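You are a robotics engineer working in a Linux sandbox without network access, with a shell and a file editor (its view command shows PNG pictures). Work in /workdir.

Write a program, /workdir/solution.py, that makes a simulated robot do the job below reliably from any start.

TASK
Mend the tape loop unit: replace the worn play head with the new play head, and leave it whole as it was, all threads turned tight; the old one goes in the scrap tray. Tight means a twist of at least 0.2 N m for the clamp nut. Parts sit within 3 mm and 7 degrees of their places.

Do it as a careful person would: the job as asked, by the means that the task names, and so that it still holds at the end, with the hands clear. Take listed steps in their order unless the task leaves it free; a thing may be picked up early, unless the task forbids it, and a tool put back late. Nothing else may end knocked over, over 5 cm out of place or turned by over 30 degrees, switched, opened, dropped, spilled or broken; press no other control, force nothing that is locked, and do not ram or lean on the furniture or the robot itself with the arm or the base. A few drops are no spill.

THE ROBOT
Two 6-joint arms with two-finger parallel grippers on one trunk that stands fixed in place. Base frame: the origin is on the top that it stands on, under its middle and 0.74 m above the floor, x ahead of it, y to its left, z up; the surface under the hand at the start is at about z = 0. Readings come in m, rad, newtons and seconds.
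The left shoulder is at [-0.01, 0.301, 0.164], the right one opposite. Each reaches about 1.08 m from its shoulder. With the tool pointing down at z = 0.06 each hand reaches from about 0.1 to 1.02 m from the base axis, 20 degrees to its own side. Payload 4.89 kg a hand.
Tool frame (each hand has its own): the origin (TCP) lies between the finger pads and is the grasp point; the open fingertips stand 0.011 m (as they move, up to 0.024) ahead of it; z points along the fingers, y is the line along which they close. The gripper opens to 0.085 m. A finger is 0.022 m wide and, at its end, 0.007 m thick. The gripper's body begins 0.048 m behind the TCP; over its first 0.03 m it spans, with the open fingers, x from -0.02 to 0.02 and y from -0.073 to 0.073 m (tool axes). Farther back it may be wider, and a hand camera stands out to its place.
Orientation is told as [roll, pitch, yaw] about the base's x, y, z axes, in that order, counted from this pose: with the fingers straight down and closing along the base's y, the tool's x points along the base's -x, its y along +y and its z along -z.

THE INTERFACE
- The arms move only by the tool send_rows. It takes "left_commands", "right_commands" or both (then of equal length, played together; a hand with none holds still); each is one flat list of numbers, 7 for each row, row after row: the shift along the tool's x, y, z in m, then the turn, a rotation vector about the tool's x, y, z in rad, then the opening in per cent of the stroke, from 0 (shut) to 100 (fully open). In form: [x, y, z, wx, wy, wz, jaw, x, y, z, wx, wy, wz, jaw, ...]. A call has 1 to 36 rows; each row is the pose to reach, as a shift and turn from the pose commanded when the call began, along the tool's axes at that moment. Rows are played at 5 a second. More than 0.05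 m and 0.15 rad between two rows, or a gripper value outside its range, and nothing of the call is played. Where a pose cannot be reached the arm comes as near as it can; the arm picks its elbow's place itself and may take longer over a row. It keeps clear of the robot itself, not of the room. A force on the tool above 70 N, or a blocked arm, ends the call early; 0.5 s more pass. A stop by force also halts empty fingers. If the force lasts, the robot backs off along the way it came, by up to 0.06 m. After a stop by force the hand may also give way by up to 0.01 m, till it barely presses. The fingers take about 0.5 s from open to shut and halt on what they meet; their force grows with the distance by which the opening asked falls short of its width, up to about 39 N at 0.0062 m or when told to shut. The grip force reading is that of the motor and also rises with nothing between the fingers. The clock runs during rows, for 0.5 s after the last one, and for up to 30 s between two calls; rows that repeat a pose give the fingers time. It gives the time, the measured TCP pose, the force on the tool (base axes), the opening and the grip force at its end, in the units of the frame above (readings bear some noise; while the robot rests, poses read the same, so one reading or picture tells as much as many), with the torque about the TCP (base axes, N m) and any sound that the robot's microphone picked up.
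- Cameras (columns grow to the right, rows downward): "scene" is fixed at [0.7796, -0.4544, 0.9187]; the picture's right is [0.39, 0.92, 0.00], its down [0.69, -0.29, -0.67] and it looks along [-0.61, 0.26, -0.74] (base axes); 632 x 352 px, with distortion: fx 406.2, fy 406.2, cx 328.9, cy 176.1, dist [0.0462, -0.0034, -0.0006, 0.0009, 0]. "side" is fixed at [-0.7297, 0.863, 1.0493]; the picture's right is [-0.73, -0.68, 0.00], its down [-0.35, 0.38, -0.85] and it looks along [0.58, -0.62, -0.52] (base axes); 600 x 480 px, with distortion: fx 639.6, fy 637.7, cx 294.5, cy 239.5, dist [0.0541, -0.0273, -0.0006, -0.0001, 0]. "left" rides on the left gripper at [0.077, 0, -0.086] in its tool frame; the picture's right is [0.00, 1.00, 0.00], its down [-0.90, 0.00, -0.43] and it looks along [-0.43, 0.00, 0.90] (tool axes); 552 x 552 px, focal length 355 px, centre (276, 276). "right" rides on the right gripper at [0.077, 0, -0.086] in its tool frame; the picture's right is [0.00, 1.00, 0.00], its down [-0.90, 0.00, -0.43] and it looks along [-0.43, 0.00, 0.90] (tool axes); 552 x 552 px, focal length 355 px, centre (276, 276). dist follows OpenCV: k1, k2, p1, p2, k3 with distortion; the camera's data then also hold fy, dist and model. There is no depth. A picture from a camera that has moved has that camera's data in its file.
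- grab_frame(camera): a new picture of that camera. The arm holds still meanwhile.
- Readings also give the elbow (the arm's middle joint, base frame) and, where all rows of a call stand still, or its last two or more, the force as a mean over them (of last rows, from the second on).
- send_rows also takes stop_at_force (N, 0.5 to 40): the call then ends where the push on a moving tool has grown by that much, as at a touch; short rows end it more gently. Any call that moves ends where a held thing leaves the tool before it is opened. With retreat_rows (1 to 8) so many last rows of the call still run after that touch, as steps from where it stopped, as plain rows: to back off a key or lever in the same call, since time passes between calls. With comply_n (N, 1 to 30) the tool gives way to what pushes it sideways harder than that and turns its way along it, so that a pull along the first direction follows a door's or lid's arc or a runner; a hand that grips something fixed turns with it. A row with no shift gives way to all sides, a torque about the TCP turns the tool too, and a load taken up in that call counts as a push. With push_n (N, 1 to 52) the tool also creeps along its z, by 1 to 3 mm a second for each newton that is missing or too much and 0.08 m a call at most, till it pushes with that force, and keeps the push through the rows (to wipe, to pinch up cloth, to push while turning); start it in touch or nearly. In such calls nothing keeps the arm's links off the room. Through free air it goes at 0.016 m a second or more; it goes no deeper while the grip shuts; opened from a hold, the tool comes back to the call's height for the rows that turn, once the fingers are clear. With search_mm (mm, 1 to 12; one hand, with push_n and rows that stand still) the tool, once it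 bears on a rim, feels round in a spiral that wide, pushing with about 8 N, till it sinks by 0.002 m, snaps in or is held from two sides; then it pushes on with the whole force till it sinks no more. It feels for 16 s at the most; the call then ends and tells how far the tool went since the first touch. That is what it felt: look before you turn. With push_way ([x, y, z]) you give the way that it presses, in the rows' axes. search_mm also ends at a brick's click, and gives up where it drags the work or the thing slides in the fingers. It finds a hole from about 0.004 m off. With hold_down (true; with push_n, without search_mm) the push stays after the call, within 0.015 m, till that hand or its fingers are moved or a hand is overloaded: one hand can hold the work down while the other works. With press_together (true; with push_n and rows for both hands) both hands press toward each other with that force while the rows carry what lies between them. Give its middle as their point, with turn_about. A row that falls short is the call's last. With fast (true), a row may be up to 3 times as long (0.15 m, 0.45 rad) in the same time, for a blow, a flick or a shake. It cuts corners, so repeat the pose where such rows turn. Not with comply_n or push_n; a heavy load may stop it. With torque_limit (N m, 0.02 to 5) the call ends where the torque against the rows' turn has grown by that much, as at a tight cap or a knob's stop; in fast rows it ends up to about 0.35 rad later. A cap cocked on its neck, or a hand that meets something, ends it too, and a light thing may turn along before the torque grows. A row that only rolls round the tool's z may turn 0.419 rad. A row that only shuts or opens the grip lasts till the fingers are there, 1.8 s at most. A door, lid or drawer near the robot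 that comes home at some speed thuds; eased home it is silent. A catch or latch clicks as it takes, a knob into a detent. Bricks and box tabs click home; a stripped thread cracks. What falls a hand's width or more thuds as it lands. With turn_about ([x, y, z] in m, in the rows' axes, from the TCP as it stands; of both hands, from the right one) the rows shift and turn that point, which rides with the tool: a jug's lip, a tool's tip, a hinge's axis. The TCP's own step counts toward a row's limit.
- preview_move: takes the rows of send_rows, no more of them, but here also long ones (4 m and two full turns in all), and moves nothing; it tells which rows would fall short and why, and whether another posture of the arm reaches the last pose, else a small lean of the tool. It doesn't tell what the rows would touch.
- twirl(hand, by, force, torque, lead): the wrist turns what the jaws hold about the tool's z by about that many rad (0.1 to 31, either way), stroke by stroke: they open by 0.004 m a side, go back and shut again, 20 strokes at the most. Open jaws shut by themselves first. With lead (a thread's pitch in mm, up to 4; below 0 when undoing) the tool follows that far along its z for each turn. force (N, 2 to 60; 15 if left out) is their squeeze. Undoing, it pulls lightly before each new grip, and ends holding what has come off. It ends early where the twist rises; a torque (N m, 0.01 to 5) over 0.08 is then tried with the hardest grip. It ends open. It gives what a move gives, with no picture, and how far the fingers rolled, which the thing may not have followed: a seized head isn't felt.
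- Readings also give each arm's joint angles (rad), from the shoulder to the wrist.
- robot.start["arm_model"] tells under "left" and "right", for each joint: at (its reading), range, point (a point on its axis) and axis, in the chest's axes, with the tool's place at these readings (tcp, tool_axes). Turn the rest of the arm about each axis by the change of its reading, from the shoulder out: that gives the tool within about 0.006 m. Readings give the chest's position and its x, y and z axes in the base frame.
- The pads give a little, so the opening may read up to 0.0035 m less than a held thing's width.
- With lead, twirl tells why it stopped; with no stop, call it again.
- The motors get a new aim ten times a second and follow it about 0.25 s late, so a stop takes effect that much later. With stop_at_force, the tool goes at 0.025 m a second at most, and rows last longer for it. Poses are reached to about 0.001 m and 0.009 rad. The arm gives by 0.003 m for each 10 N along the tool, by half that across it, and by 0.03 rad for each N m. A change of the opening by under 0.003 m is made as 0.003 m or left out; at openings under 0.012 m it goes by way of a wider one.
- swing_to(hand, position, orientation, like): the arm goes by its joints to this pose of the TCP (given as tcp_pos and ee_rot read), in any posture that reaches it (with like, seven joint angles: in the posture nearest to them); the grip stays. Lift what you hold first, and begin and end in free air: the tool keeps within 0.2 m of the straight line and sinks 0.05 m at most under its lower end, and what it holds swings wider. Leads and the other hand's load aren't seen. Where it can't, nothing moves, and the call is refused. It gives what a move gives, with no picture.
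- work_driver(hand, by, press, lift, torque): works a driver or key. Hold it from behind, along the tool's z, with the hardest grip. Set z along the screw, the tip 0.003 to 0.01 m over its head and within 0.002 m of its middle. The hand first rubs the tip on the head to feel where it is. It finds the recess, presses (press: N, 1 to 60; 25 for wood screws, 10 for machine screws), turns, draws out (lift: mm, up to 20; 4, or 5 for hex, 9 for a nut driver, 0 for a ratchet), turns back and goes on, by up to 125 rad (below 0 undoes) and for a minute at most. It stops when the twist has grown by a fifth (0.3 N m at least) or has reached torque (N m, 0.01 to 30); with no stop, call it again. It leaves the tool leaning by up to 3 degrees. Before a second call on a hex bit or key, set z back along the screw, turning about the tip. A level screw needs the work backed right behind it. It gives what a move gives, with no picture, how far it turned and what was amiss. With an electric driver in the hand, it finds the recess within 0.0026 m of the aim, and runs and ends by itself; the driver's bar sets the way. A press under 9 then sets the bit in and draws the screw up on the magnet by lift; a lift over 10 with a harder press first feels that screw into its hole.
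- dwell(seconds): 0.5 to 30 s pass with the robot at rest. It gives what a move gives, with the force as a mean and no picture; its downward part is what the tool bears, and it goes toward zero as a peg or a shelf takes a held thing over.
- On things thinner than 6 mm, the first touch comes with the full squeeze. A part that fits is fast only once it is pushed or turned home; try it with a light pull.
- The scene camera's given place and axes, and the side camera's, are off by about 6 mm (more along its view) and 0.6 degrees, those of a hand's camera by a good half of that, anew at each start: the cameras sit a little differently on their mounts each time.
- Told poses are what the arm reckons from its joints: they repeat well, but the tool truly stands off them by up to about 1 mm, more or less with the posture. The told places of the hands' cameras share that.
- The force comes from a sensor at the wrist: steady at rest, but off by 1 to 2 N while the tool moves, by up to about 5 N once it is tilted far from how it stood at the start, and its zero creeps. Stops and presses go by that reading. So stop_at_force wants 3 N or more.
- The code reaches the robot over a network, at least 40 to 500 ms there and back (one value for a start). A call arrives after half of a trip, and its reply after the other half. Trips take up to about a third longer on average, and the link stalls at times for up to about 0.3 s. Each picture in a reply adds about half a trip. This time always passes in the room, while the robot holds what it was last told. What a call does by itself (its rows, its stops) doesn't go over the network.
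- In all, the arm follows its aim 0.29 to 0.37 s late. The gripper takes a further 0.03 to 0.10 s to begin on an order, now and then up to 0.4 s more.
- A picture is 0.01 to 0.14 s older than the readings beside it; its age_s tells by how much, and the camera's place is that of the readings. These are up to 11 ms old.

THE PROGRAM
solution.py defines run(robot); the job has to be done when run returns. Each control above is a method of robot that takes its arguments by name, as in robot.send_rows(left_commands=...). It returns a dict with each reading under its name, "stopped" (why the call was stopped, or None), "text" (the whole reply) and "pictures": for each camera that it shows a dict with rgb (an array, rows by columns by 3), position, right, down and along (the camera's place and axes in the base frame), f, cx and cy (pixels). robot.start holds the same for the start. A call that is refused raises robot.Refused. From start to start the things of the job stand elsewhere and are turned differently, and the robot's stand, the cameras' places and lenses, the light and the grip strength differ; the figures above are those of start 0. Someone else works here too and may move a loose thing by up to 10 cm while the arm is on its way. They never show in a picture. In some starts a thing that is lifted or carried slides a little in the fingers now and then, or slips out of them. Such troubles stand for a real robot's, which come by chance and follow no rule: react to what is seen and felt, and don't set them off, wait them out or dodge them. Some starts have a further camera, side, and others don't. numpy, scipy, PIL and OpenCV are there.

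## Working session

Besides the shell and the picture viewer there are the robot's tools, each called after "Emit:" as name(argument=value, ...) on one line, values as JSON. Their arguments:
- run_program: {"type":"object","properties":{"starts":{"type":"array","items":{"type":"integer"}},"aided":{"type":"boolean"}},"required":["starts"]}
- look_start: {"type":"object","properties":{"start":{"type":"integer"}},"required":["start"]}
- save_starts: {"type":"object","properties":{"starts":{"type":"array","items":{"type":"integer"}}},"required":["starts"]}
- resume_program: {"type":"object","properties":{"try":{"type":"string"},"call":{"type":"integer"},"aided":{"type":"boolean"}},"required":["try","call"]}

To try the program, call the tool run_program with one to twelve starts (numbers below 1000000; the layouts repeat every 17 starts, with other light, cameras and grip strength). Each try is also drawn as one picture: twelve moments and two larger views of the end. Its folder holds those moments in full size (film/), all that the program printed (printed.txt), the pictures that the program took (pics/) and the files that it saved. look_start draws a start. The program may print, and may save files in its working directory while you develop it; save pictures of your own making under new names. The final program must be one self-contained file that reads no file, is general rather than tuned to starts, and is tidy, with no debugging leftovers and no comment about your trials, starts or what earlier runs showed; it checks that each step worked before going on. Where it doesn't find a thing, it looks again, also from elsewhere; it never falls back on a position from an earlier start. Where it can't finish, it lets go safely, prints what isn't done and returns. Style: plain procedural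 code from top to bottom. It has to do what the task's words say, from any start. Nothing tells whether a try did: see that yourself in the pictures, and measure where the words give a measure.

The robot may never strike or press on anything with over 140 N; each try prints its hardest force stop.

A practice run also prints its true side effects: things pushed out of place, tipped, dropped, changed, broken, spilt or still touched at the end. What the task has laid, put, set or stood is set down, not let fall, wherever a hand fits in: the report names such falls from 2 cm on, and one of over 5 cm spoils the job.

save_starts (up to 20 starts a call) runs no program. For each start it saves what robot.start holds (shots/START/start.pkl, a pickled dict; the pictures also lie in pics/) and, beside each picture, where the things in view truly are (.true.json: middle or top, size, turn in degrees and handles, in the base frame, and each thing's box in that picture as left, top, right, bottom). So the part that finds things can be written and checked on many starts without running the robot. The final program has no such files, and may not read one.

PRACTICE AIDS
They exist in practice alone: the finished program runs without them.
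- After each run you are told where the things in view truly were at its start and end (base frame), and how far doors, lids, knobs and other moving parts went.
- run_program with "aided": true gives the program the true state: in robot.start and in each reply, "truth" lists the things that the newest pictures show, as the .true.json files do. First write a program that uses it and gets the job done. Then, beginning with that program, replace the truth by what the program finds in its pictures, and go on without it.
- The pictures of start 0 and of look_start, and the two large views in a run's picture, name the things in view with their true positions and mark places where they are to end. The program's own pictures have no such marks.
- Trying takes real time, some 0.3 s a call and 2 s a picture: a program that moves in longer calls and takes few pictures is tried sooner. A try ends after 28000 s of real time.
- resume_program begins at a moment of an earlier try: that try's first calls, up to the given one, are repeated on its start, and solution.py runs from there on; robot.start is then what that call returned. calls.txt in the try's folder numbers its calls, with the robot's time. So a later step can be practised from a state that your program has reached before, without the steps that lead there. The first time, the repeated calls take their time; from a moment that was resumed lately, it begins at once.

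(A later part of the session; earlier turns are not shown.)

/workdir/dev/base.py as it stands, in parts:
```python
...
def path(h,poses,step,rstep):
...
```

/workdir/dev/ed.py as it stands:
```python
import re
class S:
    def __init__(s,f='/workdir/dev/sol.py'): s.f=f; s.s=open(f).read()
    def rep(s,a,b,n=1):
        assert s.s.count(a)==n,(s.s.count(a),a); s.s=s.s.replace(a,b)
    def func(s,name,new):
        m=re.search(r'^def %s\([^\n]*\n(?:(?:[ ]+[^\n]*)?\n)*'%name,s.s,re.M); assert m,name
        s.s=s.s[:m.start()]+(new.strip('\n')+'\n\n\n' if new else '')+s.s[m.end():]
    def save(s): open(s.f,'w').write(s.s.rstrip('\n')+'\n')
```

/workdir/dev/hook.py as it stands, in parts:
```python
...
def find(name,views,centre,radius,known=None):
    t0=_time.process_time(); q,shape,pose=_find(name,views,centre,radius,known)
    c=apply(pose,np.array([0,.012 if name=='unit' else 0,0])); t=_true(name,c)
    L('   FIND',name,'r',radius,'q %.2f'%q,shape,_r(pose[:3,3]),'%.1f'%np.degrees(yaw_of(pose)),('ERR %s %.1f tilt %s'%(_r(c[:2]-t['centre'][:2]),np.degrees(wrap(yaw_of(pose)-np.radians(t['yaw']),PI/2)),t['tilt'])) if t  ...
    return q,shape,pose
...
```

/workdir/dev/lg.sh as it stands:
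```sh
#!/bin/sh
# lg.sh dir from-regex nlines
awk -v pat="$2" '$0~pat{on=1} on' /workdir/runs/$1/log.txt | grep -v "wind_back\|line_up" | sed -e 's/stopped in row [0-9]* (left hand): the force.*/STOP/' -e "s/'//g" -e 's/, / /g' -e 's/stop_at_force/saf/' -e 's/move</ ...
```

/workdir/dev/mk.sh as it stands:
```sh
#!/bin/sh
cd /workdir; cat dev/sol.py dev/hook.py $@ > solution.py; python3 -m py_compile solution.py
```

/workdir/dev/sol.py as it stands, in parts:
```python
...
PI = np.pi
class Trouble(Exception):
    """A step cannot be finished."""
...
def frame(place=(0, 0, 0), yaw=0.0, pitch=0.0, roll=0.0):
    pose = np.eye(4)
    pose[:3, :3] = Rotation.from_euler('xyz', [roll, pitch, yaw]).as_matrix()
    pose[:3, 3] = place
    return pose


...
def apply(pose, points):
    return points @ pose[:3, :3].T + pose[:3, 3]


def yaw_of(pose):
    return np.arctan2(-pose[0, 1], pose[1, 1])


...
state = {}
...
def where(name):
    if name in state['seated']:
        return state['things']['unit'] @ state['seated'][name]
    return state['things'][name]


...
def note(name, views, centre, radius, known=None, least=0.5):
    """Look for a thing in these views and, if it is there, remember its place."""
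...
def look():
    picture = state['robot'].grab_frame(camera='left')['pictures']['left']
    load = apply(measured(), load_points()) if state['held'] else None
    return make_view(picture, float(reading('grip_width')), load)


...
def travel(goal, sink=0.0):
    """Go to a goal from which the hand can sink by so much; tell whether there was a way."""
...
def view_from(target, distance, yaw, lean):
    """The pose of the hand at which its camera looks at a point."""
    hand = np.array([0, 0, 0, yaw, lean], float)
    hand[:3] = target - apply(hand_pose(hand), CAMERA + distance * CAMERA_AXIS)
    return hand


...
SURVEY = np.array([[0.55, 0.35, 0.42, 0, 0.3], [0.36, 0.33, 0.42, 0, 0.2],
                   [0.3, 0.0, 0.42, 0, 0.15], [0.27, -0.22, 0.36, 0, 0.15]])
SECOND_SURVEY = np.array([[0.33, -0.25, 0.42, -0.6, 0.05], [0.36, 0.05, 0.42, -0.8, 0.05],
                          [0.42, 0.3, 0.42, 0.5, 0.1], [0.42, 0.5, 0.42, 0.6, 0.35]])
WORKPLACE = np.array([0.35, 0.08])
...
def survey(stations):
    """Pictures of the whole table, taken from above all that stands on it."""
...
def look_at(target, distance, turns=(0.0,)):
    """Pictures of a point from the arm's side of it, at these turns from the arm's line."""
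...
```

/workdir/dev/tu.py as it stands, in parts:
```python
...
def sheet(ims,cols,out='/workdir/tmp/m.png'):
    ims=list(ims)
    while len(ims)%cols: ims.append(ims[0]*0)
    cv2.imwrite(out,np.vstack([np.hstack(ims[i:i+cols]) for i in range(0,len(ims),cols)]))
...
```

```bash
cd /workdir; cat > /tmp/p.py <<'E'
import sys; sys.path.insert(0,'/workdir/dev')
from ed import S
s=S()
s.rep("slack, (2, 2))[1] < 0.35:","slack, (2, 2))[1] < 0.4:")
s.func('hunt','''
def look_round_unit():
    """Close pictures of the unit from its four sides."""
    unit, views = where('unit'), []
    for turn, along in ((PI, 0.03), (PI / 2, 0), (0, -0.03), (-PI / 2, 0)):
        station = view_from(apply(unit, np.array([along, 0, 0.085])), 0.25, yaw_of(unit) + turn, 0.1)
        if travel(station):
            views.append(look())
    return views


def hunt(name):
    """Find a thing that isn't where it was thought to be: near by first, then everywhere."""
    last = state['things'].get(name, frame(WORKPLACE))[:3, 3]
    if name == 'unit':
        found = note(name, look_round_unit(), last, 0.13)
    else:
        found = name in state['things'] and (note(name, look_at(last, 0.25, (0, 0.7)), last, 0.13)
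                                             or note(name, look_at(last, 0.36, (-0.6, 0.3)), last, 0.22))
    if not (found or any(note(name, survey(stations), WORKPLACE, 0.5) for stations in (SURVEY, SECOND_SURVEY))):
        raise Trouble(f'the {name} is nowhere to be seen')
    state['lost'].discard(name)
    if name == 'unit' and np.linalg.norm(where(name)[:3, 3] - last) > 0.03:
        hunt(name)
''')
s.rep('''    unit, close = where('unit'), []
    for turn, along in ((PI, 0.03), (PI / 2, 0), (0, -0.03), (-PI / 2, 0)):
        if travel(view_from(apply(unit, np.array([along, 0, 0.085])), 0.25, yaw_of(unit) + turn, 0.1)):
            close.append(look())
''','''    close = look_round_unit()
''')
s.rep("WORKPLACE = np.array([0.35, 0.08])","WORKPLACE = np.array([0.35, 0.08, 0])")
s.save()
E
python3 /tmp/p.py; sh dev/mk.sh; cat dev/t6.py | head -40
```

```text
from tu import *
import sol as M
from sol import *
mounts=pickle.load(open('/workdir/tmp/mounts.pkl','rb'))
ims=[]
for s in range(16):
    state.update(mount=mounts[s],wood=np.zeros(3),held=None,things={},shapes={},lost=set(),seated={})
    sv=[load(M,f'{rundir(s)}/{n}.pkl') for n in ('oc','ob','oa','od')]
    cl=[load(M,f) for f in sorted(glob.glob(f'{rundir(s)}/hd?.pkl'))][:2]
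    t0=time.time()
    ok=[note(n,sv,WORKPLACE,.5) for n in ('unit','leaflet','tray','pad')]
    map_table(sv)
    a=find('new head',sv,where('pad')[:3,3],.15); b=find('new head',cl,a[2][:3,3],.12); note('new head',cl,a[2][:3,3],.12)
    t=sv[1]['truth']['new play head']
    print(s,ok,'%.2f %s | %.2f %s'%(*a[:2],*b[:2]),(b[2][:2,3]-t['centre'][:2])*1000,'%.1fs'%(time.time()-t0),end=' ')
    yaws=np.array([0,-2,2,4,-1,1,-3,3])*PI/4
    for n in ('new head','cover','left nut','right nut','bar','shield'):
        state['things'].pop(n,None); state['shapes'].pop(n,None)
        off=np.linalg.inv(hand_pose([0,0,GRIP[n.split()[-1]][0],0,0])) if n!='new head' else np.linalg.inv(hand_pose([0,0,.012,0,-.7])@frame([0,0,-.024]))
        state['held']=n,off
        sp=free_spots([frame(yaw=y) for y in yaws]); print(len(sp),end=' ')
        if sp: state['things'][n]=sp[0]
    print('%.1fs'%(time.time()-t0))
    P=lattice(*TABLE,[0]).reshape(len(TABLE[0]),len(TABLE[1]),3); r=roof(P,0)
    im=np.dstack([state['bare']*90,(r>0)*(120+r*500),r*0+30]).astype(np.uint8)[::-1,::-1]
    ims.append(cv2.resize(im,None,fx=1.7,fy=1.7,interpolation=cv2.INTER_NEAREST))
sheet(ims,4)
```

```bash
cd /workdir; cat > /tmp/p.py <<'E'
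import sys; sys.path.insert(0,'/workdir/dev')
from ed import S
s=S()
s.rep('''    quality, shape, pose = find(name, views, centre, radius, known)
    if quality < least:''','''    if not views:
        return False
    quality, shape, pose = find(name, views, centre, radius, known)
    if quality < least:''')
s.save()
E
python3 /tmp/p.py; sh dev/mk.sh
```

```text
(no output)
```

Emit:
run_program(starts=[0,1,2,3,5,6,9,10,12,14,15,16], aided=true)

```text
start 0: the program ran to its end; ended at 802 s after 390 calls; force stops 0; side effects: none; picture: runs/016_start0/film.png
truly, at the start (base frame, m): tape loop unit middle [0.196, -0.108, 0.066], turned -86.0 degrees; new play head middle [0.16, 0.183, 0.011], turned -86.0 degrees; head cover middle [0.184, -0.109, 0.105], turned -86.0 degrees; echo scrap top [0.24, -0.363, 0.004], turned -89.0 degrees; echo leaflet middle [0.463, -0.039, 0.133], turned -94.0 degrees; red kids t-shirt middle [0.452, -0.618, 0.044], its own corners (two of the hem, then the upper outer ends) [[0.446, -0.558, 0.01], [0.46, -0.619, 0.006], [0.349, -0.661, 0.005], [0.534, -0.571, 0.005]], the middle of its top edge [0.422, -0.663, 0.009], 16% lying open; merch bin middle [0.44, -0.613, 0.043], turned -90.0 degrees
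truly, at the end (base frame, m): tape loop unit middle [0.196, -0.108, 0.066], turned -86.0 degrees; head cover middle [0.184, -0.109, 0.105], turned -86.0 degrees; worn play head middle [0.239, -0.362, 0.019], turned -89.0 degrees; echo scrap top [0.24, -0.363, 0.004], turned -89.0 degrees; purple mini lead middle [0.395, 0.407, 0.011]; red mini lead middle [0.395, 0.439, 0.011]; purple mini plug middle [0.242, 0.407, 0.014], turned 90.0 degrees; green mini lead middle [0.395, 0.471, 0.011]; left lead board middle [0.395, 0.455, 0.004], turned -90.0 degrees; red mini plug middle [0.242, 0.439, 0.014], turned 90.0 degrees; green mini plug middle [0.242, 0.471, 0.014], turned 90.0 degrees; orange mini lead middle [0.395, 0.503, 0.011]

start 1: the program ran to its end; ended at 63 s after 52 calls; force stops 0; side effects: none; picture: runs/016_start1/film.png
truly, at the start (base frame, m): tape loop unit middle [0.216, 0.124, 0.066], turned -90.0 degrees; new play head middle [0.219, 0.33, 0.009], turned 7.0 degrees; head cover middle [0.204, 0.124, 0.105], turned -90.0 degrees; echo scrap top [0.205, -0.172, 0.004], turned -63.0 degrees; echo leaflet middle [0.469, 0.101, 0.133], turned -80.0 degrees; purple mini lead middle [0.395, 0.607, 0.011]; purple mini plug middle [0.549, 0.607, 0.014], turned -90.0 degrees; red mini lead middle [0.395, 0.639, 0.011]; red mini plug middle [0.549, 0.639, 0.014], turned -90.0 degrees; left lead board middle [0.395, 0.655, 0.004], turned -90.0 degrees; green mini lead middle [0.395, 0.671, 0.011]
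truly, at the end (base frame, m): tape loop unit middle [0.216, 0.124, 0.066], turned -90.0 degrees; new play head middle [0.219, 0.33, 0.009], turned 7.0 degrees; head cover middle [0.204, 0.124, 0.105], turned -90.0 degrees; echo scrap top [0.205, -0.172, 0.004], turned -63.0 degrees; echo leaflet middle [0.469, 0.101, 0.133], turned -80.0 degrees; spare head pad middle [0.216, 0.392, 0.006], turned -86.0 degrees
Stopped, as the hand cannot get at the new head. Not done: stand the new head up; take off the cover; take off

start 2: the program ran to its end; ended at 374 s after 179 calls; force stops 0; side effects: none; picture: runs/016_start2/film.png
truly, at the start (base frame, m): tape loop unit middle [0.177, 0.099, 0.066], turned -92.0 degrees; new play head middle [0.196, 0.325, 0.027], turned -113.0 degrees; head cover middle [0.165, 0.099, 0.105], turned -92.0 degrees; echo scrap top [0.158, -0.247, 0.004], turned -104.0 degrees; echo leaflet middle [0.44, -0.031, 0.133], turned -77.0 degrees; purple mini plug middle [0.499, 0.557, 0.014], turned -90.0 degrees; red mini plug middle [0.499, 0.589, 0.014], turned -90.0 degrees; green mini plug middle [0.499, 0.621, 0.014], turned -90.0 degrees; orange mini plug middle [0.499, 0.653, 0.014], turned -90.0 degrees; purple mini lead middle [0.345, 0.557, 0.011]; red mini lead middle [0.345, 0.589, 0.011]; green mini lead middle [0.345, 0.621, 0.011]; left lead board middle [0.345, 0.605, 0.004], turned -90.0 degrees; orange mini lead middle [0.345, 0.653, 0.011]
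truly, at the end (base frame, m): tape loop unit middle [0.177, 0.099, 0.066], turned -92.0 degrees; erase head middle [0.166, 0.135, 0.091], turned -92.0 degrees; record head middle [0.165, 0.099, 0.091], turned -93.0 degrees; new play head middle [0.381, 0.301, 0.015], turned -90.0 degrees; head shield middle [0.165, 0.099, 0.103], turned -93.0 degrees; clamp bar middle [0.382, 0.361, 0.005], turned 0.0 degrees; clamp nut middle [0.31, 0.24, 0.007], turned 54.0 degrees; clamp nut middle [0.31, 0.3, 0.007], turned -106.0 degrees; head cover middle [0.641, 0.38, 0.033], turned -90.0 degrees; worn play head middle [0.163, 0.063, 0.091], turned -92.0 degrees; echo scrap top [0.158, -0.247, 0.004], turned -104.0 degrees
Stopped, as the hand cannot get at the shield. Not done: take off the shield; put the worn head in the scrap t

start 3: the program ran to its end; ended at 972 s after 513 calls; force stops 0; side effects: none; picture: runs/016_start3/film.png
truly, at the start (base frame, m): tape loop unit middle [0.157, 0.052, 0.066], turned -88.0 degrees; new play head middle [0.236, 0.359, 0.009], turned 158.0 degrees; head cover middle [0.145, 0.052, 0.105], turned -88.0 degrees; echo scrap top [0.217, -0.296, 0.004], turned -84.0 degrees; echo leaflet middle [0.466, -0.059, 0.133], turned -84.0 degrees
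truly, at the end (base frame, m): tape loop unit middle [0.157, 0.052, 0.066], turned -88.0 degrees; new play head middle [0.146, 0.015, 0.091], turned -88.0 degrees; head cover middle [0.145, 0.052, 0.105], turned -88.0 degrees; worn play head middle [0.216, -0.295, 0.019], turned -84.0 degrees; echo scrap top [0.217, -0.296, 0.004], turned -84.0 degrees; spare head pad middle [0.214, 0.298, 0.006], turned -114.0 degrees; purple mini lead middle [0.395, 0.507, 0.011]

start 5: the program ran to its end; ended at 329 s after 208 calls; force stops 0; side effects: none; picture: runs/016_start5/film.png
truly, at the start (base frame, m): tape loop unit middle [0.215, 0.029, 0.066], turned -108.0 degrees; new play head middle [0.279, 0.333, 0.015], turned -112.0 degrees; head cover middle [0.203, 0.033, 0.105], turned -108.0 degrees; echo scrap top [0.247, -0.288, 0.004], turned -69.0 degrees; red kids t-shirt middle [0.452, -0.518, 0.044], its own corners (two of the hem, then the upper outer ends) [[0.446, -0.458, 0.01], [0.46, -0.519, 0.006], [0.349, -0.561, 0.005], [0.534, -0.471, 0.005]], the middle of its top edge [0.422, -0.563, 0.009], 16% lying open; echo leaflet middle [0.495, -0.013, 0.133], turned -98.0 degrees; merch bin middle [0.44, -0.513, 0.043], turned -90.0 degrees
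truly, at the end (base frame, m): tape loop unit middle [0.215, 0.029, 0.066], turned -108.0 degrees; new play head middle [0.279, 0.333, 0.015], turned -112.0 degrees; head shield middle [0.203, 0.033, 0.103], turned -108.0 degrees; clamp bar middle [0.203, 0.033, 0.113], turned -108.0 degrees; clamp nut middle [0.227, 0.107, 0.124], turned -108.0 degrees; clamp nut middle [0.179, -0.041, 0.124], turned -108.0 degrees; head cover middle [0.524, 0.319, 0.026], turned -83.0 degrees; echo scrap top [0.247, -0.288, 0.004], turned -69.0 degrees; spare head pad middle [0.233, 0.302, 0.006], turned -87.0 degrees; purple mini lead middle [0.395, 0.507, 0.011]
Stopped, as the fingers did not close on the cover, time after time. Not done: take off the cover; take off th

start 6: the program ran to its end; ended at 771 s after 367 calls; force stops 0; side effects: none; picture: runs/016_start6/film.png
truly, at the start (base frame, m): tape loop unit middle [0.227, 0.074, 0.066], turned -100.0 degrees; new play head middle [0.248, 0.341, 0.015], turned -122.0 degrees; head cover middle [0.215, 0.076, 0.105], turned -100.0 degrees; echo scrap top [0.256, -0.192, 0.004], turned -77.0 degrees; echo leaflet middle [0.518, 0.11, 0.133], turned -80.0 degrees; red kids t-shirt middle [0.452, -0.418, 0.044], its own corners (two of the hem, then the upper outer ends) [[0.446, -0.358, 0.01], [0.46, -0.419, 0.006], [0.349, -0.461, 0.005], [0.534, -0.371, 0.005]], the middle of its top edge [0.422, -0.463, 0.009], 16% lying open
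truly, at the end (base frame, m): tape loop unit middle [0.227, 0.074, 0.066], turned -100.0 degrees; new play head middle [0.209, 0.04, 0.091], turned -100.0 degrees; head cover middle [0.215, 0.076, 0.105], turned -100.0 degrees; worn play head middle [0.252, -0.192, 0.019], turned -77.0 degrees; echo scrap top [0.256, -0.192, 0.004], turned -77.0 degrees; echo leaflet middle [0.518, 0.11, 0.133], turned -80.0 degrees; spare head pad middle [0.236, 0.39, 0.006], turned -90.0 degrees

start 9: the program ran to its end; ended at 928 s after 428 calls; force stops 0; side effects: none; picture: runs/016_start9/film.png
truly, at the start (base frame, m): tape loop unit middle [0.216, 0.002, 0.066], turned -82.0 degrees; new play head middle [0.237, 0.281, 0.027], turned -38.0 degrees; head cover middle [0.204, 0.0, 0.105], turned -82.0 degrees; echo scrap top [0.22, -0.356, 0.004], turned -82.0 degrees; echo leaflet middle [0.483, -0.115, 0.133], turned -82.0 degrees; red kids t-shirt middle [0.452, -0.568, 0.044], its own corners (two of the hem, then the upper outer ends) [[0.446, -0.508, 0.01], [0.46, -0.569, 0.006], [0.349, -0.611, 0.005], [0.534, -0.521, 0.005]], the middle of its top edge [0.422, -0.613, 0.009], 16% lying open; merch bin middle [0.44, -0.563, 0.043], turned -90.0 degrees; purple mini plug middle [0.549, 0.457, 0.014], turned -90.0 degrees
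truly, at the end (base frame, m): tape loop unit middle [0.216, 0.002, 0.066], turned -82.0 degrees; new play head middle [0.209, -0.036, 0.091], turned -82.0 degrees; head cover middle [0.204, 0.0, 0.105], turned -82.0 degrees; worn play head middle [0.216, -0.353, 0.019], turned -173.0 degrees; echo scrap top [0.22, -0.356, 0.004], turned -82.0 degrees; purple mini lead middle [0.395, 0.457, 0.011]; purple mini plug middle [0.242, 0.457, 0.014], turned 90.0 degrees; red mini lead middle [0.395, 0.489, 0.011]; spare head pad middle [0.207, 0.276, 0.006], turned -76.0 degrees

start 10: the program ran to its end; ended at 768 s after 353 calls; force stops 0; side effects: none; picture: runs/016_start10/film.png
truly, at the start (base frame, m): tape loop unit middle [0.206, 0.087, 0.066], turned -107.0 degrees; new play head middle [0.287, 0.427, 0.009], turned 105.0 degrees; head cover middle [0.194, 0.091, 0.105], turned -107.0 degrees; echo scrap top [0.263, -0.215, 0.004], turned -72.0 degrees; echo leaflet middle [0.506, 0.054, 0.133], turned -92.0 degrees; purple mini plug middle [0.549, 0.607, 0.014], turned -90.0 degrees; spare head pad middle [0.22, 0.403, 0.006], turned -86.0 degrees; purple mini lead middle [0.395, 0.607, 0.011]; red mini plug middle [0.549, 0.639, 0.014], turned -90.0 degrees; red mini lead middle [0.395, 0.639, 0.011]
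truly, at the end (base frame, m): tape loop unit middle [0.205, 0.087, 0.066], turned -107.0 degrees; new play head middle [0.183, 0.056, 0.091], turned -108.0 degrees; head cover middle [0.194, 0.091, 0.105], turned -107.0 degrees; worn play head middle [0.261, -0.217, 0.019], turned -73.0 degrees; echo scrap top [0.263, -0.215, 0.004], turned -72.0 degrees; spare head pad middle [0.22, 0.403, 0.006], turned -86.0 degrees

start 12: the program ran to its end; ended at 834 s after 365 calls; force stops 0; side effects: none; picture: runs/016_start12/film.png
truly, at the start (base frame, m): tape loop unit middle [0.225, 0.099, 0.066], turned -94.0 degrees; new play head middle [0.216, 0.437, 0.027], turned 150.0 degrees; head cover middle [0.213, 0.1, 0.105], turned -94.0 degrees; echo scrap top [0.227, -0.185, 0.004], turned -89.0 degrees; echo leaflet middle [0.517, 0.029, 0.133], turned -98.0 degrees; purple mini plug middle [0.549, 0.607, 0.014], turned -90.0 degrees; purple mini lead middle [0.395, 0.607, 0.011]
truly, at the end (base frame, m): tape loop unit middle [0.224, 0.099, 0.066], turned -94.0 degrees; new play head middle [0.21, 0.063, 0.091], turned -93.0 degrees; head cover middle [0.213, 0.1, 0.105], turned -94.0 degrees; worn play head middle [0.225, -0.183, 0.019], turned -89.0 degrees; echo scrap top [0.227, -0.185, 0.004], turned -89.0 degrees; spare head pad middle [0.231, 0.417, 0.006], turned -70.0 degrees

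start 14: the program ran to its end; ended at 806 s after 370 calls; force stops 0; side effects: none; picture: runs/016_start14/film.png
truly, at the start (base frame, m): tape loop unit middle [0.184, 0.076, 0.066], turned -103.0 degrees; new play head middle [0.244, 0.344, 0.015], turned -164.0 degrees; head cover middle [0.172, 0.079, 0.105], turned -103.0 degrees; echo scrap top [0.236, -0.191, 0.004], turned -123.0 degrees; echo leaflet middle [0.495, 0.074, 0.133], turned -96.0 degrees; purple mini plug middle [0.549, 0.607, 0.014], turned -90.0 degrees; red mini plug middle [0.549, 0.639, 0.014], turned -90.0 degrees; green mini plug middle [0.549, 0.671, 0.014], turned -90.0 degrees; orange mini plug middle [0.549, 0.703, 0.014], turned -90.0 degrees; purple mini lead middle [0.395, 0.607, 0.011]; red mini lead middle [0.395, 0.639, 0.011]; left lead board middle [0.395, 0.655, 0.004], turned -90.0 degrees; green mini lead middle [0.395, 0.671, 0.011]
truly, at the end (base frame, m): tape loop unit middle [0.184, 0.076, 0.066], turned -103.0 degrees; new play head middle [0.164, 0.043, 0.091], turned -103.0 degrees; head cover middle [0.172, 0.079, 0.105], turned -103.0 degrees; worn play head middle [0.234, -0.191, 0.019], turned -123.0 degrees; echo scrap top [0.236, -0.191, 0.004], turned -123.0 degrees; spare head pad middle [0.238, 0.391, 0.006], turned -93.0 degrees; echo leaflet middle [0.495, 0.074, 0.133], turned -96.0 degrees

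start 15: the program ran to its end; ended at 819 s after 402 calls; force stops 0; side effects: none; picture: runs/016_start15/film.png
truly, at the start (base frame, m): tape loop unit middle [0.225, 0.116, 0.066], turned -79.0 degrees; new play head middle [0.261, 0.415, 0.009], turned 97.0 degrees; head cover middle [0.213, 0.113, 0.105], turned -79.0 degrees; echo scrap top [0.264, -0.169, 0.004], turned -92.0 degrees; echo leaflet middle [0.506, 0.101, 0.133], turned -90.0 degrees; purple mini lead middle [0.395, 0.607, 0.011]; purple mini plug middle [0.549, 0.607, 0.014], turned -90.0 degrees; red mini lead middle [0.395, 0.639, 0.011]; red mini plug middle [0.549, 0.639, 0.014], turned -90.0 degrees; left lead board middle [0.395, 0.655, 0.004], turned -90.0 degrees; green mini lead middle [0.395, 0.671, 0.011]; green mini plug middle [0.549, 0.671, 0.014], turned -90.0 degrees; orange mini lead middle [0.395, 0.703, 0.011]; orange mini plug middle [0.549, 0.703, 0.014], turned -90.0 degrees; purple mini plug middle [0.242, 0.607, 0.014], turned 90.0 degrees; red mini plug middle [0.242, 0.639, 0.014], turned 90.0 degrees
truly, at the end (base frame, m): 
Stopped, as the shield did not go into its seat, time after time. Not done: fit the shield; fit the bar; fit t

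start 16: the program ran to its end; ended at 995 s after 462 calls; force stops 0; side effects: none; picture: runs/016_start16/film.png
truly, at the start (base frame, m): tape loop unit middle [0.214, 0.049, 0.066], turned -90.0 degrees; new play head middle [0.283, 0.32, 0.009], turned 80.0 degrees; head cover middle [0.202, 0.048, 0.105], turned -90.0 degrees; echo scrap top [0.225, -0.268, 0.004], turned -110.0 degrees; echo leaflet middle [0.488, 0.035, 0.133], turned -107.0 degrees
truly, at the end (base frame, m): tape loop unit middle [0.213, 0.049, 0.066], turned -90.0 degrees; new play head middle [0.201, 0.013, 0.091], turned -90.0 degrees; head cover middle [0.201, 0.049, 0.105], turned -90.0 degrees; worn play head middle [0.222, -0.267, 0.019], turned -110.0 degrees; echo scrap top [0.225, -0.268, 0.004], turned -110.0 degrees; spare head pad middle [0.224, 0.33, 0.006], turned -99.0 degrees; purple mini lead middle [0.395, 0.507, 0.011]
```

```bash
cd /workdir; cat > dev/sum.sh <<'E'
#!/bin/sh
# sum.sh runnumber
for d in /workdir/runs/$1_start*; do echo "--- $(basename $d) $(grep '==== END' $d/log.txt | cut -c10-18)"; grep -E "####|MOVED|thud|crack" $d/log.txt | sed -e 's/Trying again, as//' -e 's/, / /g' -e 's/ F \[.*heard/ heard/' | cut -c1-${2:-120} | uniq -c | head -${3:-8}; done
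E
sh dev/sum.sh 016
```

```text
--- 016_start0 t 802.3 m
--- 016_start1 t 63.3 mo
      1 ####  Stopped as the hand cannot get at the new head. Not done: stand the new head up; take off the cover; take off the 
--- 016_start10 t 768.0 m
--- 016_start12 t 833.8 m
--- 016_start14 t 805.8 m
--- 016_start15 t 819.2 m
      2 ####   the shield slipped out of the fingers.
      5 ####   the shield did not go into its seat.
      1 ####  Stopped as the shield did not go into its seat time after time. Not done: fit the shield; fit the bar; fit the rig
--- 016_start16 t 994.6 m
      1    !!MOVED new play head [0.283 0.32 0.009] 80.0 90 -> [0.281 0.317 0.009] 75.0 90
      1 ####   the new head did not go into its seat.
      2 ####   the cover did not go into its seat.
--- 016_start2 t 374.4 m
      1 ####   the shield slipped out of the fingers.
      1 ####  Stopped as the hand cannot get at the shield. Not done: take off the shield; put the worn head in the scrap tray; 
--- 016_start3 t 971.5 m
      1    !!MOVED new play head [0.236 0.359 0.009] 158.0 90 -> [0.237 0.363 0.01] 176.0 90
      1    !!MOVED new play head [0.34 0.258 0.015] 90.0 1 -> [0.402 0.276 0.015] 83.0 0
      1 ####   the new head slipped out of the fingers.
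      1    !!MOVED new play head [0.247 0.031 0.09] -79.0 51 -> [0.337 0.091 0.009] 30.0 90
      1 ####   the bar slipped out of the fingers.
--- 016_start5 t 328.7 m
      1 44 t80 travel<bring_over<lay_down 36  [459.9 335.2 132.9] [-0.0 -1.66] heard: thud stopped in row 28 (left hand): the he
      1 ####   the cover slipped out of the fingers.
      5 ####   the fingers did not close on the cover.
      1 ####  Stopped as the fingers did not close on the cover time after time. Not done: take off the cover; take off the left
--- 016_start6 t 771.2 m
--- 016_start9 t 928.0 m
      1    !!MOVED head cover [0.581 0.38 0.033] 0.0 0 -> [0.644 0.372 0.033] -1.0 0
      1    !!MOVED echo leaflet [0.483 -0.115 0.133] -82.0 0 -> [0.476 -0.126 0.133] -79.0 0
      2 ####   the cover did not go into its seat.
```

View /workdir/runs/016_start0/film.png

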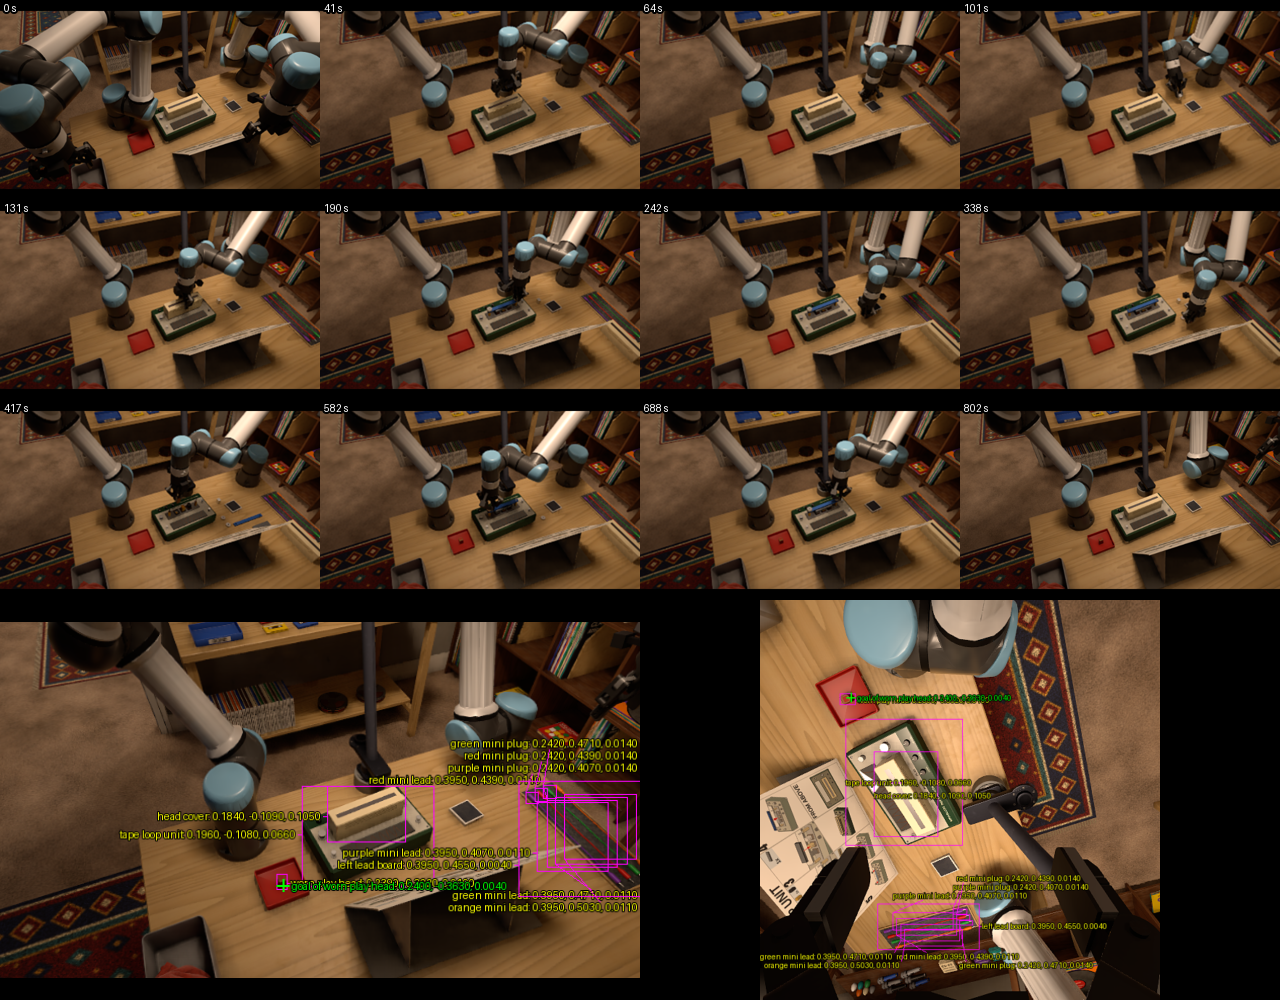

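```bash
cd /workdir; for s in 2 3 5 15; do echo "--- $s"; grep -B3 -A7 "slipped" runs/016_start$s/log.txt | grep -v "look<\|preview" | sed -e 's/stopped in row \([0-9]*\).*/STOP\1/' -e "s/'//g" -e 's/, / /g' -e 's/move<//' -e 's/\.0\b//g' -e 's/ F \[.*\] T [-0-9.]*//'| cut -c1-150; done
```

```text
--- 2
167 t357 set_opening<grasp<take 1  [164.3 99.9 123.1] [0 -1.61] w 28.7  
168 t360 take_out<remove 7  [164.4 99.9 134.7] [0 -1.61] w 28.7 IH [-1 -0 0] y0 t0 
169 t361 rise<take_out 9  [164.2 100.2 161.1] [0 -1.61] w 0 IH [-1 1 37] y-1 t0 STOP5
####  Trying again as the shield slipped out of the fingers.
170 t362 rise 2  [164.1 100.2 181.4] [0 -1.61] w 0  
172 t365 travel<look_at<hunt 10  [162.1 101.5 182.6] [0.2 -0.6] w 85.1  
175 t368 travel<look_at<hunt 8  [161.6 100.2 182.6] [0.2 0.1] w 85.1  
   FIND shield r 0.13 q 0.66 shield [106 11.5 72] -92.4 ERR [-59 -87.5] 0.6 tilt 0 0.7s
####  Stopped as the hand cannot get at the shield. Not done: take off the shield; put the worn head in the scrap tray; fit the new head; fit the shie
--- 3
281 t481 set_opening<grasp<take 1  [401.4 275.7 40.7] [-0 -0.13] w 18  
282 t483 rise<fit_in 4  [401.1 275.5 75.3] [-0 -0.13] w 18 IH [-1 1 -0] y0 t0 
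284 t490 travel<bring_over<fit_in 30  [146.3 16 202] [-0 -3.1] w 0 IH [102 -11 86] y9 t51 STOP30
####  Trying again as the new head slipped out of the fingers.
   !!MOVED new play head [0.247 0.031 0.09] -79 51 -> [0.337 0.091 0.009] 30 90
285 t491 rise 1  [146.3 16.2 202] [-0 -3.1] w 0  
287 t497 travel<look_at<hunt 22  [144.1 17 182.9] [0.2 -0.6] w 84.7  
290 t500 travel<look_at<hunt 8  [144.1 15.6 182.5] [0.2 0.1] w 84.7  
   FIND new head r 0.13 q 0.46 head [144.2 -67.1 72] -167.2 ERR [-192.8 -158.1] -17.2 tilt 90 0.9s
--
376 t660 grasp<take 10 {stop_at_force: 6} [370.3 320.6 24.9] [-0 0.01] w 33.6  
377 t662 set_opening<grasp<take 1  [370.2 320.6 25.1] [-0 0.01] w 18  
378 t664 rise<fit_in 4  [370.2 320.5 58.6] [-0 0.01] w 0 IH [1 0 33] y-2 t0 STOP4
####  Trying again as the bar slipped out of the fingers.
379 t665 rise 1  [370.2 320.5 58.5] [-0 0.01] w 0  
381 t668 travel<look_at<hunt 6  [367.9 321.6 142.9] [0.2 -0.31] w 85.3  
384 t671 travel<look_at<hunt 8  [368.9 319.8 143.2] [0.2 0.39] w 85.3  
   FIND bar r 0.13 q 0.99 bar [369.8 320.7 0] -0.4 ERR [-0.2 -0.3] 0.6 tilt 0 0.5s
387 t674 travel<go_over<approach 6  [369.2 320.4 75.5] [0 -0.01] w 85.3  
--- 5
41 t69 take_out<remove 7  [203.7 34 138.9] [-0 -1.88] w 52 IH [-1 -0 -0] y-0 t0 heard: pop
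42 t73 rise<take_out 14  [203.9 34.1 222.7] [-0 -1.88] w 52 IH [-1 -1 -0] y-0 t0 
44 t80 travel<bring_over<lay_down 36  [459.9 335.2 132.9] [-0 -1.66] w 0 IH [-10 66 84] y12 t90 heard: thud STOP28
####  Trying again as the cover slipped out of the fingers.
45 t81 rise 1  [459.8 335.1 132.8] [-0 -1.66] w 0  
47 t86 travel<look_at<hunt 14  [457.4 335.2 143.3] [0.2 -0.21] w 85.3  
50 t89 travel<look_at<hunt 8  [457.9 334.1 143] [0.2 0.49] w 85.3  
   FIND cover r 0.13 q 0.27 cover [405.7 462.2 0] -179.8 ERR [-118.3 143.2] -6.8 tilt 90 0.5s
53 t94 travel<look_at<hunt 14  [439.4 356 249.7] [0.2 -0.81] w 85.3  
--- 15
168 t335 take_out<remove 7  [212.1 114.1 134.7] [-0 -1.38] w 28.9 IH [-1 -0 0] y0 t0 
169 t337 rise<take_out 9  [211.8 114.5 184.8] [-0 -1.38] w 28.9 IH [-0 0 0] y0 t0 
171 t344 travel<bring_over<lay_down 32  [359.7 530 47.1] [0 0] w 0 IH [-5 17 21] y-4 t0 STOP32
####  Trying again as the shield slipped out of the fingers.
172 t345 rise 1  [359.7 529.5 55.6] [0 0] w 0  
174 t347 travel<look_at<hunt 6  [357.7 528.9 143.4] [0.2 0.35] w 85  
177 t350 travel<look_at<hunt 8  [358.7 527.8 142.5] [0.2 1.05] w 85  
   FIND shield r 0.13 q 0.94 shield [364.9 547.1 0] -4.5 ERR [-0.1 0.1] -0.5 tilt 0 0.7s
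180 t354 travel<go_over<approach 12  [365.3 546.7 75.5] [0 -0.08] w 85  
--
230 t446 set_opening<grasp<take 1  [360.5 530.7 25.7] [-0 -0.01] w 29.3  
231 t448 rise<fit_in 3  [360 530.7 47.8] [-0 -0.01] w 29.3 IH [-1 0 -0] y1 t0 
233 t449 travel<bring_over<fit_in 32  [339.3 442.8 56] [-0 -0.27] w 0 IH [8 77 30] y8 t180 STOP7
####  Trying again as the shield slipped out of the fingers.
234 t450 rise 1  [339.3 442.8 56] [-0 -0.27] w 0  
236 t453 travel<look_at<hunt 6  [336.8 442.8 143.5] [0.2 0.08] w 85  
239 t456 travel<look_at<hunt 8  [338.1 441.3 143] [0.2 0.78] w 85  
   FIND shield r 0.13 q 0.48 shield [351.3 518.3 0] -7.7 ERR [-0.7 -0.7] -0.7 tilt 180 0.6s
242 t459 travel<look_at<hunt 12  [313.8 457.8 249.5] [0.2 -0.52] w 85  
```

```bash
cd /workdir; head -12 runs/016_start15/calls.txt | cut -c1-150; sed -n 226,236p runs/016_start15/calls.txt | cut -c1-150; grep -n "PIC" runs/016_start15/log.txt | sed -n 24,32p; sh dev/lg.sh 016_start15 "^239 " 28 170 | grep -v "look<"
```

```text
1 5.0 s send_rows
2 5.1 s preview_move
3 8.0 s send_rows
4 8.1 s grab_frame
5 8.2 s preview_move
6 11.0 s send_rows
7 11.1 s grab_frame
8 11.2 s preview_move
9 13.7 s send_rows
10 13.8 s grab_frame
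11 14.0 s preview_move
12 16.1 s send_rows
226 440.2 s send_rows
227 440.3 s grab_frame
228 441.5 s send_rows
229 444.4 s send_rows
230 446.3 s send_rows
231 447.6 s send_rows
232 447.7 s preview_move
233 449.4 s send_rows
234 450.5 s send_rows
235 450.5 s preview_move
236 453.0 s send_rows
200:202 look<confirm<scrap_worn_head PIC 24
208:209 look<confirm<approach PIC 25
215:216 look<confirm<fit_in PIC 26
224:224 look<confirm<refit PIC 27
228:227 look<confirm<approach PIC 28
238:237 look<look_at<hunt PIC 29
240:240 look<look_at<hunt PIC 30
243:243 look<look_at<hunt PIC 31
245:246 look<look_at<hunt PIC 32
239 t456 travel<look_at<hunt 8  [338.1 441.3 143] [0.2 0.78] F [-1.2 -0.5 0.4] T 0.02 w 85  
   FIND shield r 0.13 q 0.48 shield [351.3 518.3 0] -7.7 ERR [-0.7 -0.7] -0.7 tilt 180 0.6s
242 t459 travel<look_at<hunt 12  [313.8 457.8 249.5] [0.2 -0.52] F [-0.1 -0.8 -0.5] T -0.02 w 85  
245 t462 travel<look_at<hunt 10  [312.1 431.6 249.3] [0.2 0.38] F [-0.4 0.2 0] T 0 w 85  
   FIND shield r 0.22 q 0.93 shield [350.2 518.5 0] -7.3 ERR [-1.8 -0.5] -0.3 tilt 180 1.3s
248 t466 travel<go_over<approach 8  [349.6 518.4 75.9] [0 -0.13] F [0.2 -0.2 -0.1] T -0.02 w 85  
   FIND shield r 0.02 q 0.92 shield [351.5 519 0] -7.1 ERR [-0.5 0] -0.1 tilt 180 0.0s
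251 t470 grasp<take 11 {saf: 6} [351.7 519.2 25.1] [0 -0.13] F [0.4 0.4 -0.1] T 0 w 45.2  
252 t472 set_opening<grasp<take 1  [351.7 519.2 25.2] [0 -0.13] F [0 0.1 0.7] T 0 w 28.9  
253 t474 rise<fit_in 4  [351.6 519 55.4] [-0 -0.12] F [0.1 0.1 -1.3] T -0.03 w 28.9 IH [-0 0 -0] y0 t180 
255 t481 travel<bring_over<fit_in 31  [210.9 114.4 182.6] [-0 -1.38] F [0.1 0.4 -0.6] T 0 w 28.9 IH [-0 0 -0] y0 t180 
   FIT confirm q 0.98 [-0.2 -0.1 0.2 -0 -0.1 1.1]
258 t486 fit_in<refit 23 {saf: 4} [212.6 113.5 131.4] [0 -1.38] F [0.7 -0.3 0.1] T -0.01 w 28.9 IH [-1 0 -0] y0 t180 STOP
259 t504 push<fit_in<refit 3 {push_n: 6 search_mm: 4} [213.8 114.4 131.1] [0 -1.39] F [-0.2 0.9 5.3] T -0.04 w 28.9 IH [-1 0 -1] y0 t180 the left tool went since the firs
260 t505 push<fit_in 1  [213.9 114.5 131.2] [0 -1.38] F [-0.5 -1.2 2.1] T -0.05 w 28.9 IH [-1 0 -1] y0 t180 
####  Trying again as the shield did not go into its seat.
261 t506 rise<empty_hand 6  [213.2 115.2 182.6] [0 -1.38] F [0.1 0.4 -1.1] T -0.02 w 28.9 IH [-0 -0 -0] y0 t180 
263 t513 travel<bring_over<lay_down 24  [379.8 369.4 57.8] [0 -0] F [0.4 -0.1 -0.5] T 0 w 28.9 IH [-0 -0 0] y0 t180 
265 t518 lower_onto<lay_down 15 {saf: 4} [379.9 369.6 25.3] [-0 0] F [0.8 -0.8 0] T 0 w 28.9 IH [-0 0 -0] y-0 t180 STOP
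266 t518 set_opening<release<lay_down 1  [379.9 369.5 25.2] [-0 0] F [0.6 -0.5 0.2] T -0.01 w 42.9  
267 t520 rise<release 3  [379.7 369.5 56.9] [-0 0] F [0.6 0 -0.6] T -0.02 w 42.9  
269 t524 travel<look_round_unit<hunt 17  [220.6 68.3 226.6] [0.1 1.76] F [0.7 0.4 0] T -0.03 w 84.6  
```

```bash
cd /workdir/dev; cat > sh1.py <<'E'
# sh1.py run:n run:n ... -> sheet of raw pictures
from tu import *
ims=[]
size=int(os.environ.get('SZ',400))
for a in sys.argv[1:]:
    r,ns=a.split(':'); r=r.replace('_','_start')
    for n in ns.split(','):
        im=cv2.imread(f'/workdir/runs/{r}/v{int(n):03d}.png'); im=np.ascontiguousarray((255*(im[::-1,::-1]/255)**.7).astype(np.uint8)); im=cv2.resize(im,(size,size),interpolation=cv2.INTER_AREA)
        cv2.putText(im,f'{r} {n}',(3,14),0,.45,(255,255,0),1); ims.append(im)
sheet(ims,int(os.environ.get('C',4)))
E
for s in 2 5 15 3; do grep -A12 "slipped" ../runs/016_start$s/log.txt | grep PIC | awk '{printf $NF" "}'; echo; done
```

```text
20 21 
13 14 15 16 
20 21 22 29 30 31 32 
29 30 31 32 46 47 48 
```

```bash
cd /workdir/dev; python3 sh1.py 016_15:28,29,30,33 016_5:13,14,15,16 016_2:20,21 016_3:29,30; grep -E "FIND new head|IH" ../runs/016_start3/log.txt | sed -n '/tilt 90 0.9s/,$p' | grep -E "FIND|fit_in<refit|lower_onto" | head -12 | sed -e 's/stopped in.*//' | cut -c1-190
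```

```text
   FIND new head r 0.13 q 0.80 head on its face [356.0, 260.5, 0.0] 41.8 ERR [0.0, -1.5] -1.2 tilt 90 0.9s
   FIND new head r 0.02 q 0.52 head on its face [358.0, 261.9, 0.0] 41.2 ERR [2.0, -0.1] -1.8 tilt 90 0.0s
117 t114 move<line_up<lower_onto 2  [339.8, 277.7, 55.6] [-0.7, -1.57] F [0.4, -0.4, -0.3] T 0.01 w 22.0 IH [1.0, 0.0, 3.0] y-0 t1 
118 t117 move<lower_onto<lay_down 12 {'stop_at_force': 4} [340.2, 277.0, 33.0] [-0.7, -1.57] F [-0.2, -0.7, 0.2] T 0.08 w 22.0 IH [1.0, -0.0, 3.0] y-0 t1 
   FIND new head r 0.13 q 0.98 head [340.0, 258.6, 0.0] 179.7 ERR [0.0, 0.6] -0.3 tilt 0 0.8s
   FIND new head r 0.02 q 0.96 head [340.1, 258.5, 0.0] 179.5 ERR [0.1, 0.5] -0.5 tilt 0 0.0s
141 t159 move<line_up<lower_onto 2  [580.2, 419.7, 85.2] [0.0, -0.0] F [-0.4, -0.3, -1.3] T -0.02 w 51.9 IH [-1.0, 0.0, 6.0] y0 t0 
142 t162 move<lower_onto<lay_down 14 {'stop_at_force': 4} [580.8, 419.8, 60.8] [-0.0, 0.0] F [0.7, -0.1, 1.0] T 0.0 w 51.9 IH [-1.0, 0.0, 5.0] y0 t0 
182 t263 move<line_up<lower_onto 2  [290.2, 199.6, 47.7] [-0.0, -3.14] F [0.2, -0.2, 0.1] T 0.0 w 24.9 IH [1.0, -0.0, 0.0] y0 t0 
183 t265 move<lower_onto<lay_down 11 {'stop_at_force': 4} [289.8, 199.8, 26.5] [-0.0, -3.14] F [1.3, 0.0, 1.4] T 0.01 w 24.9 IH [0.0, -0.0, 0.0] y0 t0 
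220 t360 move<line_up<lower_onto 2  [339.7, 189.9, 60.2] [-0.0, 0.0] F [0.1, -0.3, 0.7] T 0.0 w 24.4 IH [-0.0, 0.0, -0.0] y0 t0 
221 t363 move<lower_onto<lay_down 15 {'stop_at_force': 4} [339.6, 190.1, 26.1] [0.0, 0.0] F [0.0, -0.6, 1.1] T -0.01 w 24.4 IH [1.0, 0.0, -0.0] y0 t0 
```

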